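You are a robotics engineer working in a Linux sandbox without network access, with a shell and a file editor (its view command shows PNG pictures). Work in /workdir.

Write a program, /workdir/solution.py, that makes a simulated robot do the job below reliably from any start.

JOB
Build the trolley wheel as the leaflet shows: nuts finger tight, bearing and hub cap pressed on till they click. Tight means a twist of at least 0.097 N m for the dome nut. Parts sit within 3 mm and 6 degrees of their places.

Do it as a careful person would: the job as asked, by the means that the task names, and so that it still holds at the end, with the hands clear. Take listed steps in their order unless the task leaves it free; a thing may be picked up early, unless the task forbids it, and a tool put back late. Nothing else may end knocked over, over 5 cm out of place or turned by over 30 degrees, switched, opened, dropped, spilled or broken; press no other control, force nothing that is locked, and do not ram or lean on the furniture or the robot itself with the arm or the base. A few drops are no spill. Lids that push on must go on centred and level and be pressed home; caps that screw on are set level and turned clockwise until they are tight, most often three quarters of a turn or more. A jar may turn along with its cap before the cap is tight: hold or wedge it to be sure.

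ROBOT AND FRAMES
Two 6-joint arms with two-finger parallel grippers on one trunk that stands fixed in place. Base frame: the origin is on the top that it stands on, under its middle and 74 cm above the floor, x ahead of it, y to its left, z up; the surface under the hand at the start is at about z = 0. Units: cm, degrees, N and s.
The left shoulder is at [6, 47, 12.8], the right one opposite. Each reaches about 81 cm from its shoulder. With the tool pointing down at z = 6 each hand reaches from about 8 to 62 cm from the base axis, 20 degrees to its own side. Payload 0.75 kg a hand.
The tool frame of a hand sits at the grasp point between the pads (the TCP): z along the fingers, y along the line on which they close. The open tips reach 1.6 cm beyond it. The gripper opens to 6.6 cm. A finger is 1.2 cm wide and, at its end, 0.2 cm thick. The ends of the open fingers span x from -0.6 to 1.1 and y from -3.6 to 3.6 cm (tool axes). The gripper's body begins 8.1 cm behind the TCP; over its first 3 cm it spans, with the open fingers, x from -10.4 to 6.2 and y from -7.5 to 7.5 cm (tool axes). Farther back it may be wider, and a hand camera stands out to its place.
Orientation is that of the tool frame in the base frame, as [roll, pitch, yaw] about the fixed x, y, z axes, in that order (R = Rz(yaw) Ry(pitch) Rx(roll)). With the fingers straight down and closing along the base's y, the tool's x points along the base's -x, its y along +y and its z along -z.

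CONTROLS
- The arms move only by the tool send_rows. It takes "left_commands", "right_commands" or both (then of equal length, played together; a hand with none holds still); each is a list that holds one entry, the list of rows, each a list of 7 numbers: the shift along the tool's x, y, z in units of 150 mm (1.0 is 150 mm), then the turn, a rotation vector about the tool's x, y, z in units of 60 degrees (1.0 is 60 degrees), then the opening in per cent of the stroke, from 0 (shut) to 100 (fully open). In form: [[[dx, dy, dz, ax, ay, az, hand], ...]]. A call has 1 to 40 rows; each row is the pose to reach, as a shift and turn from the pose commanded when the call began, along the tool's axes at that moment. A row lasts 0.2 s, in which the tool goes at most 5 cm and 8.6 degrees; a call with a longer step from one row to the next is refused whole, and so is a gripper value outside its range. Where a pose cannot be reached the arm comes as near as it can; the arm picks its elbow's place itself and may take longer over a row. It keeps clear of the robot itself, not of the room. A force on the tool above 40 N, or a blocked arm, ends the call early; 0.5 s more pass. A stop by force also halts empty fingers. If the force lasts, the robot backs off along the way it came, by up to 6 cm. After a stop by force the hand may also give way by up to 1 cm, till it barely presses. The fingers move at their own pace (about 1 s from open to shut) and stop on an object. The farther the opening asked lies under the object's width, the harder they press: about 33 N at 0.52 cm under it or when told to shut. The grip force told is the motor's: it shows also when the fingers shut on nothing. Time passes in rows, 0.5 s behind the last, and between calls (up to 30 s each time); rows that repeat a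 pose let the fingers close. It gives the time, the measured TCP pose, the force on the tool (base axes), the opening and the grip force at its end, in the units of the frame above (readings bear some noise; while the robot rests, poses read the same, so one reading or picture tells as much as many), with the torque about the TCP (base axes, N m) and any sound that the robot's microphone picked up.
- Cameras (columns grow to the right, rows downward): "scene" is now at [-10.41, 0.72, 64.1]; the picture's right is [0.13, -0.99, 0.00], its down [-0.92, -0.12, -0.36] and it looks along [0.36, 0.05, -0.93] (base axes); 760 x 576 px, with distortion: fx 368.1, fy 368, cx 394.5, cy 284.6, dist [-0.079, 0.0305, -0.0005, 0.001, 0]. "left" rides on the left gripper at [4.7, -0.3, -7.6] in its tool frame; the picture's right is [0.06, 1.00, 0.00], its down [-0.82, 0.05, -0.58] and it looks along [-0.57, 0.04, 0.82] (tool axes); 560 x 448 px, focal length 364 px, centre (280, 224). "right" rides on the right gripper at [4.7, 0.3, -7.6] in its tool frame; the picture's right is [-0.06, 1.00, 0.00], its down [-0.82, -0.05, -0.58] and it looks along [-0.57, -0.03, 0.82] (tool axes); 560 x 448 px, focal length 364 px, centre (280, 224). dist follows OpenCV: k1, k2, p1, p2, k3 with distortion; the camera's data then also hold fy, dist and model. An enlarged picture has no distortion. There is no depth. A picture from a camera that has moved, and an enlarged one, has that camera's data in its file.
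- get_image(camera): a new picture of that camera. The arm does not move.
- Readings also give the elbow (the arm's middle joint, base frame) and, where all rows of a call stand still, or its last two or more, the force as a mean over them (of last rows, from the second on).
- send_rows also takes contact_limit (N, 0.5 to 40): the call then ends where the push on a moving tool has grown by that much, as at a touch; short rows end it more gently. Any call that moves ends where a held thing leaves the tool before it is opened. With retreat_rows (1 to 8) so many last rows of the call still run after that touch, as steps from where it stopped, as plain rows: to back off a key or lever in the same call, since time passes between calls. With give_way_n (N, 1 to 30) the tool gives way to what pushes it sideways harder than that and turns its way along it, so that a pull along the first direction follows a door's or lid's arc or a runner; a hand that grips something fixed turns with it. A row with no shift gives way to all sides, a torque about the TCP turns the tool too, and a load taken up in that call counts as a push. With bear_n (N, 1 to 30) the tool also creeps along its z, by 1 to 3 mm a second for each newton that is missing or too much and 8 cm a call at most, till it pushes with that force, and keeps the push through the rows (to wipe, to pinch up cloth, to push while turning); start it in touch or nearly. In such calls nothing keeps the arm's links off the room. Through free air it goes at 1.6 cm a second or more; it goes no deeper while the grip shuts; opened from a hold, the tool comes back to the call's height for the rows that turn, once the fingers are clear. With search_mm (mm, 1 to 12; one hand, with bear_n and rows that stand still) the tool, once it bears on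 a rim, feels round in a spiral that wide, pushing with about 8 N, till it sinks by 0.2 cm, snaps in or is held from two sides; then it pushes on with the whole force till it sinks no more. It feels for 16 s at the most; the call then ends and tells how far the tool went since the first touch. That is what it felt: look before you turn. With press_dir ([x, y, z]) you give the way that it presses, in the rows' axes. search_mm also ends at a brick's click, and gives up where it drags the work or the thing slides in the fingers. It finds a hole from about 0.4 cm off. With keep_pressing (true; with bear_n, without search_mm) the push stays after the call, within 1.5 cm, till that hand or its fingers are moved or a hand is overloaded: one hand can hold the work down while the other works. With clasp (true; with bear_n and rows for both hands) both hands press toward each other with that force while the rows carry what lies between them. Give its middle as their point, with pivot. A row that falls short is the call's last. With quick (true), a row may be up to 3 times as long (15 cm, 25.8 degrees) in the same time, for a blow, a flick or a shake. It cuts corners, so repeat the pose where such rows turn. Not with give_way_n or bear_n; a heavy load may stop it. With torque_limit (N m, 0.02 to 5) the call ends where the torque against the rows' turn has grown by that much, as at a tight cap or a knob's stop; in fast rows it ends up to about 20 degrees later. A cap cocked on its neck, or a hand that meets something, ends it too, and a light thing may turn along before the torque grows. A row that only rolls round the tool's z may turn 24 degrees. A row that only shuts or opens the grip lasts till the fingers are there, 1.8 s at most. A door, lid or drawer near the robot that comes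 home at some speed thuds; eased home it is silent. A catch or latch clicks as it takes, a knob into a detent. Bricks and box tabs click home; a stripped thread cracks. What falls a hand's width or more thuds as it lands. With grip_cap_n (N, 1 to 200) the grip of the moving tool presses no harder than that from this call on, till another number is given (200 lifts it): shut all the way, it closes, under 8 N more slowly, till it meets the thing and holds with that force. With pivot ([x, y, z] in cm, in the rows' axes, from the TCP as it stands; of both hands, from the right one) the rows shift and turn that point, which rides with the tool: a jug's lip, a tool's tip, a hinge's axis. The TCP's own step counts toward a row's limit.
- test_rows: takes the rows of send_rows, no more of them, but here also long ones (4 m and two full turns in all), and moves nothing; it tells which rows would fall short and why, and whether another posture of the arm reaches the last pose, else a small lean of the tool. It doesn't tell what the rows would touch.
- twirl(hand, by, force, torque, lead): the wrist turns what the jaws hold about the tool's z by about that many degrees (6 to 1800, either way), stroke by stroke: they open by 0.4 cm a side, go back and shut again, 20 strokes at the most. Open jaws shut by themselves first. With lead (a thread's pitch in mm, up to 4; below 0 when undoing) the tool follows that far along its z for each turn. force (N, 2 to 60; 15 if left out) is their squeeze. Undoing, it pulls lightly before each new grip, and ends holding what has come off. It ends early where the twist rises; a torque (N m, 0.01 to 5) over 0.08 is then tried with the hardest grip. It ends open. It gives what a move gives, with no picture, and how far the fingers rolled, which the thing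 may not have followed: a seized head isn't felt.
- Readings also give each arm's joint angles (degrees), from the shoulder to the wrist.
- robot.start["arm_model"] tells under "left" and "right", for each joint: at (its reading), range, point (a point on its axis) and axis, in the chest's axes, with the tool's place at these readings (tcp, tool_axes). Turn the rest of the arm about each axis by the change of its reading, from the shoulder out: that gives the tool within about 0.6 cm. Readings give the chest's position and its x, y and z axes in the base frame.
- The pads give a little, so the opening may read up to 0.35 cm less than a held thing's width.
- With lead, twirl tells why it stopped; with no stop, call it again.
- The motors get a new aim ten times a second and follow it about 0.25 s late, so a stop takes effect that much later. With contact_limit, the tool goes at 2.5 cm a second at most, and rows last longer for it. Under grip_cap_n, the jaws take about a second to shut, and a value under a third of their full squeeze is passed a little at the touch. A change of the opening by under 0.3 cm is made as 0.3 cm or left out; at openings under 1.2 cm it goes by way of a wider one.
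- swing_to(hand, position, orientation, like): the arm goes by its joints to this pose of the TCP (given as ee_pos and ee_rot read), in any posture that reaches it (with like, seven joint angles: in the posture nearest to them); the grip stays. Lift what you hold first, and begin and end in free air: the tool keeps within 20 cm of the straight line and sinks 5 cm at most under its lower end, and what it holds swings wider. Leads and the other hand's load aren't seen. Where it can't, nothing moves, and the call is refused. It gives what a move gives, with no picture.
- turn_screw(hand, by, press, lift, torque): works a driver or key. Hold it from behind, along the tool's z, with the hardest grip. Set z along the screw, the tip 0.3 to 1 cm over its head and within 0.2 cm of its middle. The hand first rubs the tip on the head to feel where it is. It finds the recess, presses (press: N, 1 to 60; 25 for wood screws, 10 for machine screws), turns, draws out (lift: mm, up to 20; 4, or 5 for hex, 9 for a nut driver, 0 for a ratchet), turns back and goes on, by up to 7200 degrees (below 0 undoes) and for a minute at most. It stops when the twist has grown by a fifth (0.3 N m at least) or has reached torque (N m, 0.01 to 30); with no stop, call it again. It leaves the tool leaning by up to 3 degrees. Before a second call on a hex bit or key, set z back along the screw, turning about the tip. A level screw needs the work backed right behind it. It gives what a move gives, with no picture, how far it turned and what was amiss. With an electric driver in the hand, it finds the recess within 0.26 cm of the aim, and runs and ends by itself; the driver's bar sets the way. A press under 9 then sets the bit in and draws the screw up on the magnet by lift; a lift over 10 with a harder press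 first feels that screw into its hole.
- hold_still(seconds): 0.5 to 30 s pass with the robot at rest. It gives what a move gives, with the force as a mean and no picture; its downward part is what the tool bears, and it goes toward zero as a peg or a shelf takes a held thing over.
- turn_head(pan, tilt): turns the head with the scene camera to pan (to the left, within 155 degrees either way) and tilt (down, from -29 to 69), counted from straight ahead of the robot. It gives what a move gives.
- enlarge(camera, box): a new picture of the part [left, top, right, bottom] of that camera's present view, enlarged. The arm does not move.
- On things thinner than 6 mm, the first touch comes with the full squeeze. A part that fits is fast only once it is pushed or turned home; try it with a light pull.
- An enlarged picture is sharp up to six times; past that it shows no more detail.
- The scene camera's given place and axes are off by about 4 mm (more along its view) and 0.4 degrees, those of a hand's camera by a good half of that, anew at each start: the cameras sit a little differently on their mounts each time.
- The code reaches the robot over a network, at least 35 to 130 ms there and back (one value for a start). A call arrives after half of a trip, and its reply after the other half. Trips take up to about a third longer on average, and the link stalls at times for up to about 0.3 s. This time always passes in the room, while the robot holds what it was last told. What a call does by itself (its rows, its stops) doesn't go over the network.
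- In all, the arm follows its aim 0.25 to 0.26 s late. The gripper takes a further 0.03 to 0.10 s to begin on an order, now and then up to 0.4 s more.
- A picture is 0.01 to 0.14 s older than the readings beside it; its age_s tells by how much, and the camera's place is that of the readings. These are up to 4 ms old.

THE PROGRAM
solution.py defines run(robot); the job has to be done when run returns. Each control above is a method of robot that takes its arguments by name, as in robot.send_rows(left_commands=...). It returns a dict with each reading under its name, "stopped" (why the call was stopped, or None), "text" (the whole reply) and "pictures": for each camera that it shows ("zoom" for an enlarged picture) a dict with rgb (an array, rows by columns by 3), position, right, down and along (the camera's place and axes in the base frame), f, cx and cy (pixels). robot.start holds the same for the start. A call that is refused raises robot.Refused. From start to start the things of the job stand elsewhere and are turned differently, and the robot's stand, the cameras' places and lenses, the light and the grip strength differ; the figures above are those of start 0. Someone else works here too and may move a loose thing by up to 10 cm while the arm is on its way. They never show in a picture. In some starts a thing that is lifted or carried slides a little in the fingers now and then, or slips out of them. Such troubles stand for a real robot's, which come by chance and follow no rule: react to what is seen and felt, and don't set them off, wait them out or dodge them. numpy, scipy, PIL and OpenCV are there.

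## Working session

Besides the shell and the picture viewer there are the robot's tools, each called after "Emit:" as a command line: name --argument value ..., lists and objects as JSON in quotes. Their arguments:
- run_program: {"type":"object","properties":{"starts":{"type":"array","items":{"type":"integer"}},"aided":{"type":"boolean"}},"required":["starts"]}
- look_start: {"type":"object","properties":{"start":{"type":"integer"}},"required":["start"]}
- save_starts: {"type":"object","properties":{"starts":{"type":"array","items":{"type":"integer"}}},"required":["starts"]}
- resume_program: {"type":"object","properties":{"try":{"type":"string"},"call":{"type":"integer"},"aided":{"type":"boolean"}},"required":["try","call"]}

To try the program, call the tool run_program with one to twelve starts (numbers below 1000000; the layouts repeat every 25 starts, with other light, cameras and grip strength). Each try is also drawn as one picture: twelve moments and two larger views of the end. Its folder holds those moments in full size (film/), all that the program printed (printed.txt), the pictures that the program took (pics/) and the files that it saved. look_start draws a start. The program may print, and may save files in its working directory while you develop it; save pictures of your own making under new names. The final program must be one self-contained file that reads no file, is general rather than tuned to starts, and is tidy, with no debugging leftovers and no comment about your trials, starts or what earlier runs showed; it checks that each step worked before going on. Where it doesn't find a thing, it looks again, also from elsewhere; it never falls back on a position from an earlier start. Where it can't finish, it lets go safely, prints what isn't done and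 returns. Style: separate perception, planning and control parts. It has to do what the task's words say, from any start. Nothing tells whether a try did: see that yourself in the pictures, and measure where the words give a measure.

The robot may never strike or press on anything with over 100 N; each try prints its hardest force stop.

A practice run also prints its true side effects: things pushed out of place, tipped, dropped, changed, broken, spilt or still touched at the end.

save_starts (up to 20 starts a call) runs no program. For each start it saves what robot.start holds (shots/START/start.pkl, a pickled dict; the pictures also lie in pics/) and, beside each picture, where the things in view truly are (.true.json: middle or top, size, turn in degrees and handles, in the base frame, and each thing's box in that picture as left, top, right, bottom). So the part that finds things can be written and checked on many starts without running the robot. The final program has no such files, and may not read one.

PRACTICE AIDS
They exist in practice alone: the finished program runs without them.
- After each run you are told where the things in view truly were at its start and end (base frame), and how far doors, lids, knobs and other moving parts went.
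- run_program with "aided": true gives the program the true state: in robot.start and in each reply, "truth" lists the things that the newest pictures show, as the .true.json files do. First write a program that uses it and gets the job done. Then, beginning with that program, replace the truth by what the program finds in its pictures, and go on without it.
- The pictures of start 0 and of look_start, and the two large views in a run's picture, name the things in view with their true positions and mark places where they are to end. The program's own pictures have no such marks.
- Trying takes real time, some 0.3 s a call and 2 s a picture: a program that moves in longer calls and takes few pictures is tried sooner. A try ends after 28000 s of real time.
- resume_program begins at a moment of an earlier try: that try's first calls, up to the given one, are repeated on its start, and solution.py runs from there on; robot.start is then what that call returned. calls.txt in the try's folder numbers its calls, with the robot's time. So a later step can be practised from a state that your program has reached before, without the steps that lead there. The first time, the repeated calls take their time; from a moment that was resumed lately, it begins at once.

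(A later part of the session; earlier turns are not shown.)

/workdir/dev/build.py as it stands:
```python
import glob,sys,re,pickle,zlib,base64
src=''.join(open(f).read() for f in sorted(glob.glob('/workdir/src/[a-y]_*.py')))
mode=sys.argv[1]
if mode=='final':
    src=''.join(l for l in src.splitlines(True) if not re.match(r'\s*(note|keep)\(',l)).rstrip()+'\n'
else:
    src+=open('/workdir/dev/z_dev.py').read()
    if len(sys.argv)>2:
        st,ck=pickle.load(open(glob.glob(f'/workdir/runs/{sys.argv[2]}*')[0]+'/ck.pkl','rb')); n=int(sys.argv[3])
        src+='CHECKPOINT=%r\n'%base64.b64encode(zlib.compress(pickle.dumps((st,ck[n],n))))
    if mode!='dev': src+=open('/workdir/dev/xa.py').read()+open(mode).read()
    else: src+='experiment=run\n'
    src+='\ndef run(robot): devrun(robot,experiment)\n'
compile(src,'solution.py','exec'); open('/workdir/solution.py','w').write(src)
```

Emit:
run_program --starts '[392,396,398,400,401,402,403,404,405,407,409,410]' --aided true

```text
start 392: the program ran to its end; ended at 1263 s after 899 calls; force stops 0; side effects: none; picture: runs/077_start392/film.png
truly, at the start (base frame, cm): studded rim half middle [22.4, -1.2, 3.0], turned -68.0 degrees; trolley tyre middle [20.9, 27.1, 2.5], turned -56.0 degrees; outer rim half middle [32.3, -21.6, 2.0], turned -77.0 degrees; spacer tube middle [26.2, -33.5, 3.4], turned -68.0 degrees; dome nut middle [4.7, -5.5, 0.9], turned -75.0 degrees; dome nut middle [16.4, -27.1, 0.9], turned -110.0 degrees; dome nut middle [-0.6, -21.3, 0.9], turned -99.0 degrees; dome nut middle [9.0, -18.0, 0.9], turned -120.0 degrees; wheel bearing middle [12.5, -12.2, 0.4], turned -66.0 degrees; hub cap middle [18.7, -19.5, 0.7], turned -128.0 degrees; peg block middle [26.2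, -33.5, 1.2], turned -68.0 degrees; leaflet middle [50.7, 10.5, 13.3], turned -91.0 degrees
truly, at the end (base frame, cm): studded rim half middle [22.2, -1.6, 3.0], turned -62.0 degrees; trolley tyre middle [22.2, -1.6, 2.6], turned -148.0 degrees; outer rim half middle [22.2, -1.6, 4.6], turned -62.0 degrees; spacer tube middle [22.2, -1.6, 3.3], turned -27.0 degrees; dome nut middle [24.0, -5.0, 6.1], turned -77.0 degrees; dome nut middle [25.6, 0.2, 6.1], turned 11.0 degrees; dome nut middle [18.7, -3.4, 6.1], turned 123.0 degrees; dome nut middle [20.4, 1.9, 6.1], turned 75.0 degrees; wheel bearing middle [22.2, -1.6, 6.2], turned -71.0 degrees; hub cap middle [22.2, -1.6, 6.2], turned -121.0 degrees; peg block middle [26.2, -33.5, 1.2], turned -68.0 degrees; leaflet middle [50.7, 10.5, 13.3], turned -91.0 degrees
Dome nut 1 is tightened with about 0.16 N m.
Dome nut 2 is tightened with about 0.23 N m.
Dome nut 3 is tightened with about 0.24 N m.
Dome nut 4 is tightened with about 0.27 N m.
The wheel is built.

start 396: the program ran to its end; ended at 1259 s after 899 calls; force stops 1, the hardest at 40 N; side effects: none; picture: runs/077_start396/film.png
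truly, at the start (base frame, cm): studded rim half middle [18.4, -4.2, 3.0], turned -67.0 degrees; trolley tyre middle [18.9, 21.9, 2.5], turned -96.0 degrees; outer rim half middle [24.9, -21.7, 2.0], turned -40.0 degrees; spacer tube middle [28.7, -36.5, 3.4], turned -126.0 degrees; dome nut middle [4.2, -13.8, 0.9], turned -60.0 degrees; dome nut middle [-0.9, -13.3, 0.9], turned -76.0 degrees; dome nut middle [12.5, -24.2, 0.9], turned -68.0 degrees; dome nut middle [2.9, -27.0, 0.9], turned -80.0 degrees; wheel bearing middle [8.4, -17.4, 0.4], turned -110.0 degrees; hub cap middle [7.4, -26.5, 0.7], turned -85.0 degrees; peg block middle [28.7, -36.5, 1.2], turned -126.0 degrees
truly, at the end (base frame, cm): studded rim half middle [18.4, -4.5, 3.0], turned -71.0 degrees; trolley tyre middle [18.4, -4.5, 2.6], turned -80.0 degrees; outer rim half middle [18.4, -4.5, 4.6], turned 19.0 degrees; spacer tube middle [18.4, -4.5, 3.3], turned 40.0 degrees; dome nut middle [14.7, -5.8, 6.1], turned -174.0 degrees; dome nut middle [17.1, -0.8, 6.1], turned 91.0 degrees; dome nut middle [22.1, -3.2, 6.1], turned 20.0 degrees; dome nut middle [19.7, -8.2, 6.1], turned -70.0 degrees; wheel bearing middle [18.4, -4.5, 6.2], turned -132.0 degrees; hub cap middle [18.4, -4.5, 6.2], turned -107.0 degrees; peg block middle [28.7, -36.6, 1.2], turned -126.0 degrees
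Dome nut 1 is tightened with about 0.27 N m.
Dome nut 2 is tightened with about 0.24 N m.
Dome nut 3 is tightened with about 0.28 N m.
Dome nut 4 is tightened with about 0.19 N m.
The wheel is built.

start 398: the program ran to its end; ended at 1121 s after 752 calls; force stops 0; side effects: none; picture: runs/077_start398/film.png
truly, at the start (base frame, cm): studded rim half middle [21.3, -1.9, 3.0], turned -9.0 degrees; trolley tyre middle [8.3, 20.7, 2.5], turned -88.0 degrees; outer rim half middle [25.6, -21.0, 2.0], turned -67.0 degrees; spacer tube middle [31.2, -34.9, 3.4], turned -90.0 degrees; dome nut middle [12.7, -21.9, 0.9], turned -100.0 degrees; dome nut middle [0.3, -19.0, 0.9], turned -60.0 degrees; dome nut middle [12.4, -17.2, 0.9], turned -94.0 degrees; dome nut middle [3.1, -24.5, 0.9], turned -78.0 degrees; wheel bearing middle [7.4, -12.2, 0.4], turned -88.0 degrees; hub cap middle [8.2, -30.1, 0.7], turned -107.0 degrees; peg block middle [31.2, -34.9, 1.2], turned -90.0 degrees; leaflet middle [48.4, -5.2, 13.3], turned -93.0 degrees
truly, at the end (base frame, cm): studded rim half middle [20.0, -2.7, 3.0], turned -11.0 degrees; trolley tyre middle [20.0, -2.7, 2.6], turned -77.0 degrees; outer rim half middle [20.1, -2.7, 4.6], turned -101.0 degrees; spacer tube middle [20.0, -2.6, 3.3], turned -26.0 degrees; dome nut middle [19.3, -6.5, 6.1], turned -69.0 degrees; dome nut middle [20.8, 1.1, 6.1], turned 37.0 degrees; dome nut middle [16.2, -2.0, 6.1], turned 132.0 degrees; dome nut middle [23.9, -3.4, 6.1], turned 21.0 degrees; wheel bearing middle [20.1, -2.7, 6.2], turned -141.0 degrees; hub cap middle [20.1, -2.7, 6.2], turned -154.0 degrees; peg block middle [31.2, -34.9, 1.2], turned -90.0 degrees
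Dome nut 1 is tightened with about 0.18 N m.
Dome nut 2 is tightened with about 0.20 N m.
Dome nut 3 is tightened with about 0.21 N m.
Dome nut 4 is tightened with about 0.22 N m.
The wheel is built.

start 400: the program ran to its end; ended at 1098 s after 767 calls; force stops 0; side effects: none; picture: runs/077_start400/film.png
truly, at the start (base frame, cm): studded rim half middle [14.0, -4.4, 3.0], turned -72.0 degrees; trolley tyre middle [15.8, 26.0, 2.5], turned -75.0 degrees; outer rim half middle [26.3, -23.2, 2.0], turned -21.0 degrees; spacer tube middle [20.7, -36.3, 3.4], turned -108.0 degrees; dome nut middle [5.2, -18.9, 0.9], turned -51.0 degrees; dome nut middle [3.8, -15.4, 0.9], turned -106.0 degrees; dome nut middle [3.8, -25.2, 0.9], turned -83.0 degrees; dome nut middle [12.8, -28.2, 0.9], turned -91.0 degrees; wheel bearing middle [9.8, -22.6, 0.4], turned -104.0 degrees; hub cap middle [9.8, -33.7, 0.7], turned -110.0 degrees; peg block middle [20.7, -36.3, 1.2], turned -108.0 degrees
truly, at the end (base frame, cm): studded rim half middle [16.7, -5.5, 3.0], turned -74.0 degrees; trolley tyre middle [16.7, -5.4, 2.6], turned -54.0 degrees; outer rim half middle [16.7, -5.4, 4.6], turned 16.0 degrees; spacer tube middle [16.8, -5.4, 3.3], turned -90.0 degrees; dome nut middle [15.6, -1.7, 6.1], turned 124.0 degrees; dome nut middle [17.8, -9.2, 6.1], turned -59.0 degrees; dome nut middle [13.0, -6.5, 6.1], turned 122.0 degrees; dome nut middle [20.5, -4.4, 6.1], turned -30.0 degrees; wheel bearing middle [16.7, -5.4, 6.2], turned -124.0 degrees; hub cap middle [16.7, -5.4, 6.2], turned -125.0 degrees; peg block middle [20.8, -36.4, 1.2], turned -109.0 degrees
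Dome nut 1 is tightened with about 0.22 N m.
Dome nut 2 is tightened with about 0.24 N m.
Dome nut 3 is tightened with about 0.16 N m.
Dome nut 4 is tightened with about 0.21 N m.
The wheel is built.

start 401: the program ran to its end; ended at 1070 s after 696 calls; force stops 0; side effects: none; picture: runs/077_start401/film.png
truly, at the start (base frame, cm): studded rim half middle [14.8, 3.1, 3.0], turned 141.0 degrees; trolley tyre middle [8.6, -23.6, 2.5], turned 92.0 degrees; outer rim half middle [3.9, 21.3, 2.0], turned 127.0 degrees; spacer tube middle [17.8, 37.0, 3.4], turned 102.0 degrees; dome nut middle [24.8, 20.5, 0.9], turned 67.0 degrees; dome nut middle [20.8, 24.5, 0.9], turned 123.0 degrees; dome nut middle [31.7, 24.9, 0.9], turned 113.0 degrees; wheel bearing middle [16.9, 14.7, 0.4], turned 89.0 degrees; hub cap middle [23.9, 29.2, 0.7], turned 86.0 degrees; peg block middle [17.8, 37.0, 1.2], turned 102.0 degrees
truly, at the end (base frame, cm): studded rim half middle [17.3, 3.1, 3.0], turned 140.0 degrees; trolley tyre middle [17.3, 3.1, 2.6], turned 120.0 degrees; outer rim half middle [17.3, 3.1, 4.6], turned 141.0 degrees; spacer tube middle [17.3, 3.1, 3.3], turned 59.0 degrees; dome nut middle [14.8, 0.1, 6.1], turned -129.0 degrees; dome nut middle [14.3, 5.6, 6.1], turned 174.0 degrees; dome nut middle [19.8, 6.1, 6.1], turned -113.0 degrees; dome nut middle [20.3, 0.6, 6.1], turned -81.0 degrees; wheel bearing middle [17.3, 3.1, 6.2], turned 97.0 degrees; hub cap middle [17.3, 3.1, 6.2], turned 46.0 degrees; peg block middle [17.8, 37.0, 1.2], turned 102.0 degrees
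Dome nut 1 is tightened with about 0.21 N m.
Dome nut 2 is tightened with about 0.23 N m.
Dome nut 3 is tightened with about 0.23 N m.
Dome nut 4 is tightened with about 0.23 N m.
The wheel is built.

start 402: the program ran to its end; ended at 1298 s after 879 calls; force stops 0; side effects: none; picture: runs/077_start402/film.png
truly, at the start (base frame, cm): studded rim half middle [19.0, -0.1, 3.0], turned -24.0 degrees; trolley tyre middle [22.9, 27.3, 2.5], turned -119.0 degrees; outer rim half middle [25.8, -22.7, 2.0], turned -44.0 degrees; spacer tube middle [34.9, -36.5, 3.4], turned -58.0 degrees; dome nut middle [6.6, -20.7, 0.9], turned -61.0 degrees; dome nut middle [0.1, -19.3, 0.9], turned -58.0 degrees; dome nut middle [7.4, -15.0, 0.9], turned -110.0 degrees; dome nut middle [2.5, -32.2, 0.9], turned -90.0 degrees; wheel bearing middle [2.4, -9.7, 0.4], turned -87.0 degrees; hub cap middle [13.1, -28.6, 0.7], turned -87.0 degrees; leaflet middle [51.9, 7.3, 13.3], turned -87.0 degrees; peg block middle [34.9, -36.5, 1.2], turned -58.0 degrees
truly, at the end (base frame, cm): studded rim half middle [18.8, -0.1, 3.0], turned -28.0 degrees; trolley tyre middle [18.9, -0.1, 2.6], turned 179.0 degrees; outer rim half middle [18.9, -0.1, 4.6], turned -28.0 degrees; spacer tube middle [18.9, -0.1, 3.3], turned 70.0 degrees; dome nut middle [15.4, 1.7, 6.1], turned 169.0 degrees; dome nut middle [20.6, 3.3, 6.1], turned 18.0 degrees; dome nut middle [17.0, -3.6, 6.1], turned 35.0 degrees; dome nut middle [22.3, -1.9, 6.1], turned -73.0 degrees; wheel bearing middle [18.9, -0.1, 6.2], turned -45.0 degrees; hub cap middle [18.9, -0.1, 6.2], turned -46.0 degrees; peg block middle [34.9, -36.5, 1.2], turned -58.0 degrees
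Dome nut 1 is tightened with about 0.20 N m.
Dome nut 2 is tightened with about 0.30 N m.
Dome nut 3 is tightened with about 0.21 N m.
Dome nut 4 is tightened with about 0.25 N m.
The wheel is built.

start 403: the program ran to its end; ended at 1400 s after 987 calls; force stops 0; side effects: none; picture: runs/077_start403/film.png
truly, at the start (base frame, cm): studded rim half middle [22.0, -2.0, 3.0], turned -26.0 degrees; trolley tyre middle [23.3, 24.4, 2.5], turned -89.0 degrees; outer rim half middle [24.9, -20.1, 2.0], turned -52.0 degrees; spacer tube middle [26.5, -37.5, 3.4], turned -84.0 degrees; dome nut middle [4.2, -8.8, 0.9], turned -51.0 degrees; dome nut middle [5.3, -16.0, 0.9], turned -96.0 degrees; dome nut middle [7.1, -25.9, 0.9], turned -90.0 degrees; dome nut middle [11.8, -35.3, 0.9], turned -53.0 degrees; wheel bearing middle [9.4, -8.7, 0.4], turned -58.0 degrees; hub cap middle [12.8, -26.5, 0.7], turned -106.0 degrees; peg block middle [26.5, -37.5, 1.2], turned -84.0 degrees; leaflet middle [49.7, 10.4, 13.3], turned -97.0 degrees
truly, at the end (base frame, cm): studded rim half middle [21.8, -2.3, 3.0], turned -28.0 degrees; trolley tyre middle [21.8, -2.3, 2.6], turned -149.0 degrees; outer rim half middle [21.8, -2.3, 4.6], turned -28.0 degrees; spacer tube middle [21.8, -2.3, 3.3], turned 4.0 degrees; dome nut middle [20.0, -5.8, 6.1], turned 101.0 degrees; dome nut middle [23.6, 1.1, 6.1], turned 19.0 degrees; dome nut middle [18.4, -0.5, 6.1], turned 34.0 degrees; dome nut middle [25.3, -4.1, 6.1], turned -10.0 degrees; wheel bearing middle [21.8, -2.3, 6.2], turned 58.0 degrees; hub cap middle [21.8, -2.3, 6.2], turned -75.0 degrees; peg block middle [26.5, -37.5, 1.2], turned -84.0 degrees; leaflet middle [49.7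, 10.4, 13.3], turned -97.0 degrees
Dome nut 1 is tightened with about 0.19 N m.
Dome nut 2 is tightened with about 0.28 N m.
Dome nut 3 is tightened with about 0.20 N m.
Dome nut 4 is tightened with about 0.17 N m.
The wheel is built.

start 404: the program ran to its end; ended at 1069 s after 745 calls; force stops 0; side effects: none; picture: runs/077_start404/film.png
truly, at the start (base frame, cm): studded rim half middle [18.1, 5.9, 3.0], turned 162.0 degrees; trolley tyre middle [21.6, -22.6, 2.5], turned 126.0 degrees; outer rim half middle [7.2, 25.2, 2.0], turned 169.0 degrees; spacer tube middle [19.7, 42.3, 3.4], turned 109.0 degrees; wheel bearing middle [17.5, 27.1, 0.4], turned 81.0 degrees; hub cap middle [29.3, 36.5, 0.7], turned 95.0 degrees; peg block middle [19.7, 42.3, 1.2], turned 109.0 degrees
truly, at the end (base frame, cm): studded rim half middle [17.9, 6.2, 3.0], turned 162.0 degrees; trolley tyre middle [18.0, 6.1, 2.6], turned 110.0 degrees; outer rim half middle [18.0, 6.1, 4.6], turned 162.0 degrees; spacer tube middle [18.0, 6.2, 3.3], turned 76.0 degrees; dome nut middle [19.2, 9.9, 6.1], turned -15.0 degrees; dome nut middle [14.2, 7.4, 6.1], turned 150.0 degrees; dome nut middle [16.7, 2.5, 6.1], turned -122.0 degrees; dome nut middle [21.6, 4.9, 6.1], turned -105.0 degrees; wheel bearing middle [18.0, 6.1, 6.2], turned 77.0 degrees; hub cap middle [18.0, 6.1, 6.2], turned -3.0 degrees; peg block middle [19.7, 42.3, 1.2], turned 109.0 degrees
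Dome nut 1 is tightened with about 0.21 N m.
Dome nut 2 is tightened with about 0.20 N m.
Dome nut 3 is tightened with about 0.18 N m.
Dome nut 4 is tightened with about 0.22 N m.
The wheel is built.

start 405: the program ran to its end; ended at 1443 s after 958 calls; force stops 0; side effects: none; picture: runs/077_start405/film.png
truly, at the start (base frame, cm): studded rim half middle [13.8, -10.4, 3.0], turned -37.0 degrees; trolley tyre middle [22.4, 18.7, 2.5], turned -68.0 degrees; outer rim half middle [25.3, -32.4, 2.0], turned -64.0 degrees; spacer tube middle [28.2, -45.2, 3.4], turned -105.0 degrees; dome nut middle [1.8, -14.5, 0.9], turned -84.0 degrees; dome nut middle [12.1, -31.4, 0.9], turned -108.0 degrees; dome nut middle [9.1, -22.7, 0.9], turned -100.0 degrees; dome nut middle [8.2, -28.1, 0.9], turned -74.0 degrees; wheel bearing middle [13.2, -26.5, 0.4], turned -108.0 degrees; hub cap middle [2.3, -25.6, 0.7], turned -96.0 degrees; peg block middle [28.2, -45.2, 1.2], turned -105.0 degrees; leaflet middle [50.5, -12.4, 13.3], turned -86.0 degrees
truly, at the end (base frame, cm): studded rim half middle [15.1, -11.3, 3.0], turned -40.0 degrees; trolley tyre middle [15.1, -11.3, 2.6], turned -19.0 degrees; outer rim half middle [15.0, -11.4, 4.6], turned 51.0 degrees; spacer tube middle [15.0, -11.3, 3.3], turned -17.0 degrees; dome nut middle [17.6, -8.3, 6.1], turned -39.0 degrees; dome nut middle [18.1, -13.8, 6.1], turned -68.0 degrees; dome nut middle [12.1, -8.8, 6.1], turned 99.0 degrees; dome nut middle [12.6, -14.3, 6.1], turned 127.0 degrees; wheel bearing middle [15.0, -11.4, 6.2], turned -146.0 degrees; hub cap middle [15.0, -11.4, 6.2], turned -78.0 degrees; peg block middle [28.2, -45.2, 1.2], turned -105.0 degrees;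 leaflet middle [50.5, -12.4, 13.3], turned -86.0 degrees
Dome nut 1 is tightened with about 0.16 N m.
Dome nut 2 is tightened with about 0.24 N m.
Dome nut 3 is tightened with about 0.14 N m.
Dome nut 4 is tightened with about 0.18 N m.
The wheel is built.

start 407: the program ran to its end; ended at 1007 s after 684 calls; force stops 0; side effects: none; picture: runs/077_start407/film.png
truly, at the start (base frame, cm): studded rim half middle [18.9, 0.5, 3.0], turned -46.0 degrees; trolley tyre middle [17.3, 24.8, 2.5], turned -79.0 degrees; outer rim half middle [25.4, -20.1, 2.0], turned -40.0 degrees; spacer tube middle [28.1, -35.0, 3.4], turned -98.0 degrees; dome nut middle [7.5, -22.0, 0.9], turned -66.0 degrees; dome nut middle [10.8, -11.7, 0.9], turned -82.0 degrees; dome nut middle [14.4, -24.3, 0.9], turned -91.0 degrees; dome nut middle [0.0, -23.6, 0.9], turned -66.0 degrees; wheel bearing middle [12.1, -17.1, 0.4], turned -72.0 degrees; hub cap middle [4.6, -28.7, 0.7], turned -104.0 degrees; peg block middle [28.1, -35.0, 1.2], turned -98.0 degrees; leaflet middle [43.5, 11.7, 13.3], turned -82.0 degrees
truly, at the end (base frame, cm): studded rim half middle [18.8, 0.1, 3.0], turned -49.0 degrees; trolley tyre middle [18.8, 0.1, 2.6], turned -126.0 degrees; outer rim half middle [18.8, 0.1, 4.6], turned -49.0 degrees; spacer tube middle [18.8, 0.1, 3.3], turned -57.0 degrees; dome nut middle [21.7, 2.7, 6.1], turned 13.0 degrees; dome nut middle [15.8, -2.5, 6.1], turned 120.0 degrees; dome nut middle [21.3, -2.8, 6.1], turned 13.0 degrees; dome nut middle [16.2, 3.0, 6.1], turned 93.0 degrees; wheel bearing middle [18.8, 0.1, 6.2], turned -64.0 degrees; hub cap middle [18.8, 0.1, 6.2], turned -111.0 degrees; peg block middle [28.1,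 -35.1, 1.2], turned -98.0 degrees; leaflet middle [43.5, 11.7, 13.3], turned -82.0 degrees
Dome nut 1 is tightened with about 0.22 N m.
Dome nut 2 is tightened with about 0.17 N m.
Dome nut 3 is tightened with about 0.22 N m.
Dome nut 4 is tightened with about 0.22 N m.
The wheel is built.

start 409: the program ran to its end; ended at 1312 s after 898 calls; force stops 0; side effects: none; picture: runs/077_start409/film.png
truly, at the start (base frame, cm): studded rim half middle [18.7, -4.0, 3.0], turned -30.0 degrees; trolley tyre middle [15.0, 26.6, 2.5], turned -64.0 degrees; outer rim half middle [28.3, -22.3, 2.0], turned -32.0 degrees; spacer tube middle [30.5, -34.7, 3.4], turned -90.0 degrees; dome nut middle [9.9, -22.5, 0.9], turned -93.0 degrees; dome nut middle [7.0, -25.7, 0.9], turned -90.0 degrees; dome nut middle [2.2, -26.8, 0.9], turned -70.0 degrees; dome nut middle [3.3, -16.8, 0.9], turned -57.0 degrees; wheel bearing middle [7.9, -15.5, 0.4], turned -75.0 degrees; hub cap middle [12.1, -30.9, 0.7], turned -108.0 degrees; peg block middle [30.5, -34.7, 1.2], turned -90.0 degrees; leaflet middle [47.8, 13.9, 13.3], turned -94.0 degrees
truly, at the end (base frame, cm): studded rim half middle [17.1, -4.2, 3.0], turned -45.0 degrees; trolley tyre middle [17.1, -4.2, 2.6], turned -103.0 degrees; outer rim half middle [17.1, -4.2, 4.6], turned -45.0 degrees; spacer tube middle [17.0, -4.2, 3.3], turned 37.0 degrees; dome nut middle [14.3, -1.5, 6.1], turned 33.0 degrees; dome nut middle [19.8, -6.9, 6.1], turned -74.0 degrees; dome nut middle [14.3, -7.0, 6.1], turned -27.0 degrees; dome nut middle [19.8, -1.4, 6.1], turned 2.0 degrees; wheel bearing middle [17.1, -4.2, 6.2], turned -71.0 degrees; hub cap middle [17.1, -4.2, 6.2], turned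 -87.0 degrees; peg block middle [30.6, -34.7, 1.2], turned -90.0 degrees; leaflet middle [47.8, 13.9, 13.3], turned -94.0 degrees
Dome nut 1 is tightened with about 0.18 N m.
Dome nut 2 is tightened with about 0.24 N m.
Dome nut 3 is tightened with about 0.24 N m.
Dome nut 4 is tightened with about 0.28 N m.
The wheel is built.

start 410: the program ran to its end; ended at 1240 s after 860 calls; force stops 0; side effects: none; picture: runs/077_start410/film.png
truly, at the start (base frame, cm): studded rim half middle [17.5, -3.8, 3.0], turned -35.0 degrees; trolley tyre middle [13.3, 22.3, 2.5], turned -73.0 degrees; outer rim half middle [23.1, -22.6, 2.0], turned -33.0 degrees; spacer tube middle [31.3, -36.8, 3.4], turned -96.0 degrees; dome nut middle [10.8, -18.3, 0.9], turned -106.0 degrees; dome nut middle [0.7, -15.2, 0.9], turned -94.0 degrees; dome nut middle [2.5, -19.2, 0.9], turned -100.0 degrees; dome nut middle [7.4, -25.2, 0.9], turned -106.0 degrees; wheel bearing middle [3.4, -7.3, 0.4], turned -106.0 degrees; hub cap middle [10.8, -32.6, 0.7], turned -84.0 degrees; peg block middle [31.3, -36.8, 1.2], turned -96.0 degrees; leaflet middle [44.6, 10.8, 13.3], turned -72.0 degrees
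truly, at the end (base frame, cm): studded rim half middle [17.4, -4.3, 3.0], turned -37.0 degrees; trolley tyre middle [17.5, -4.3, 2.6], turned -98.0 degrees; outer rim half middle [17.4, -4.3, 4.6], turned -37.0 degrees; spacer tube middle [17.4, -4.3, 3.3], turned -104.0 degrees; dome nut middle [14.3, -2.0, 6.1], turned 104.0 degrees; dome nut middle [15.1, -7.4, 6.1], turned 72.0 degrees; dome nut middle [19.7, -1.2, 6.1], turned 13.0 degrees; dome nut middle [20.5, -6.6, 6.1], turned -65.0 degrees; wheel bearing middle [17.4, -4.3, 6.2], turned -52.0 degrees; hub cap middle [17.4, -4.3, 6.2], turned -57.0 degrees; peg block middle [31.3, -36.8, 1.2], turned -96.0 degrees; leaflet middle [44.6, 10.8, 13.3], turned -72.0 degrees
Dome nut 1 is tightened with about 0.18 N m.
Dome nut 2 is tightened with about 0.15 N m.
Dome nut 3 is tightened with about 0.16 N m.
Dome nut 4 is tightened with about 0.23 N m.
The wheel is built.
```

```bash
cd /workdir; python3 dev/build.py final && python3 dev/lint.py | cut -c1-60; cp solution.py dev/final_v4.py; diff dev/final_v3.py solution.py; grep -H FAILURE runs/077_*/notes.txt | sed 's/runs.077_start//; s/.notes.txt//' | cut -c1-130; grep -B3 -m1 "TEXT.*passed its" runs/077_start396/notes.txt | cut -c1-150
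```

```text
undefined ['contextlib']
['    def in_the_open(self, position):', '        places = [
556c556
<                [(5.8, 2.6), (4.3, 6.0)], 0.15, 90, width=5.15, tips=1.9)
---
>                [(5.8, 2.6), (5.3, 6.0)], 0.15, 90, width=5.15, tips=1.9)
1529,1530c1529,1530
<                 if part is not None:
<                     self.spots[kind] = ([part[:3, 3]] + self.spots[kind])[:self.loose[kind]]
---
>                 if part is not None and flat_distance(part[:3, 3], self.wheel[:3, 3]) > STUDDED.radius:
>                     self.spots[kind] = [part[:3, 3]] + (self.spots[kind] if self.loose[kind] > 1 else [])
392:[98] FAILURE the tyre does not show in the hand
392:[258] FAILURE the dome nut does not show in the fingers
396:[134] FAILURE the dome nut is no longer where it was
396:[296] FAILURE the right arm was stopped: stopped in row 4 (right hand): the force on the tool passed its limit at 40 N (the re
396:[700] FAILURE the spacer tube does not show in the fingers
398:[104] FAILURE the outer half does not go down over the studs
398:[171] FAILURE the dome nut is no longer where it was
402:[745] FAILURE the bearing lay cocked on the hub
403:[772] FAILURE the bearing lay cocked on the hub
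403:[843] FAILURE the bearing lay cocked on the hub
405:[136] FAILURE the outer half does not go down over the studs
405:[759] FAILURE the bearing lay cocked on the hub
405:[853] FAILURE the hub cap is no longer where it was
409:[152] FAILURE the dome nut is no longer where it was
409:[625] FAILURE the nut is not between the fingers
410:[640] FAILURE the right arm was stopped: stopped in row 6 (right hand): the held thing left the tool; the commanded pose is no
[292] refine 0.82 108 [ 0.01  0.03 -0.02  0.09  0.01 -0.03]
[293] locate held dome nut 0.63 27 [-0.05  0.02 -0.04 -0.01 -0.02  0.  ]
[293] hover miss [-0.03 -0.02 -0.02] [-0.22  0.03 -0.02] ('true', array([ 0.04, -0.  ,  7.3 ]), 0)
[294] TEXT send_rows {} ['stopped in row 4 (right hand): the force on the tool passed its limit at 40 N (the readings are from after the stop); the co
```

```bash
cd /workdir && for s in 398 405; do echo == $s; grep -n "outer down\|watched\|searched\|FAILURE the outer\|grabbed outer\|===== the outer" runs/077_start$s/notes.txt | sed -n '/the outer half/,$p' | cut -d: -f2- | cut -c1-130 | head -22; done; echo; for r in 056 057 059 063 064 065 077; do echo $r $(grep -l "searched" runs/${r}_*/notes.txt | wc -l) $(ls -d runs/${r}_* | wc -l); done
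```

```text
== 398
[78] ===== the outer half
[89] grabbed outer half [0.29 0.   4.52] 3.36
[98] watched [-0.9   0.47 -2.02] [0.09 0.32 1.41]
[101] watched [-0.02 -0.05  0.03] [ 0.08  0.01 -0.22]
[102] outer down 2.6 [-0.02  0.06  0.07  0.    0.   -0.  ] [0.9, 4.2, 4.4]
[103] outer down 1.0 [-0.11  0.2   0.33  0.01  0.   -0.01] [0.5, 9.2, 9.4]
[104] searched [-0.45  0.18  1.08  0.   -0.01 -0.01]
[104] FAILURE the outer half does not go down over the studs
[133] grabbed outer half [0.33 0.   4.49] 3.36
[141] watched [-1.    0.44 -1.9 ] [0.26 0.44 1.26]
[146] watched [-0.06 -0.06 -0.01] [-0.01  0.02  0.18]
[149] watched [0.05 0.01 0.06] [-0.05 -0.04  0.09]
[150] outer down 2.6 [ 0.01 -0.03 -0.02  0.    0.   -0.  ] [1.2, 4.1, 4.0]
[151] outer down 1.0 [ 0.05  0.05 -0.06 -0.   -0.    0.  ] [1.0, 3.6, 3.4]
[152] outer down 0.0 [ 0.02 -0.01  0.08  0.   -0.    0.  ] [3.4, 6.2, 8.6]
== 405
[107] ===== the outer half
[120] grabbed outer half [0.3  0.   4.45] 3.35
[128] watched [ 1.11  0.58 -1.98] [-0.15 -0.01  1.43]
[133] watched [ 0.   -0.06 -0.12] [-0.19 -0.09  0.07]
[134] outer down 2.6 [ 0.04  0.09 -0.09  0.    0.   -0.  ] [-0.1, 2.3, 3.8]
[135] outer down 1.0 [ 0.01  0.2   0.4   0.01 -0.   -0.  ] [1.5, 0.9, 8.6]
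[136] searched [ 0.34 -0.    0.63 -0.    0.01  0.01]
[136] FAILURE the outer half does not go down over the studs
[164] grabbed outer half [0.32 0.   4.45] 3.35
[173] watched [ 1.19  0.81 -2.26] [-0.62 -0.55  0.75]
[180] watched [ 0.09  0.07 -0.1 ] [ 0.2   0.16 -0.18]
[183] watched [-0.01 -0.01  0.11] [-0.12  0.21 -0.12]
[184] outer down 2.6 [ 0.01  0.08 -0.    0.   -0.    0.  ] [0.0, 1.7, 4.6]
[185] outer down 1.0 [ 0.    0.06  0.07  0.   -0.   -0.01] [0.8, 2.3, 4.8]
[186] outer down 0.0 [ 0.09  0.09  0.16  0.   -0.   -0.  ] [0.3, 2.0, 5.7]

056 5 12
057 4 12
059 4 12
063 5 12
064 0 6
065 1 12
077 4 12
```

```bash
cd /workdir && cmp solution.py dev/final_v4.py && grep -n -i "truth\|open(\|pickle\|note(\|keep(" solution.py | grep -v in_the_open
```

```text
(no output)
```

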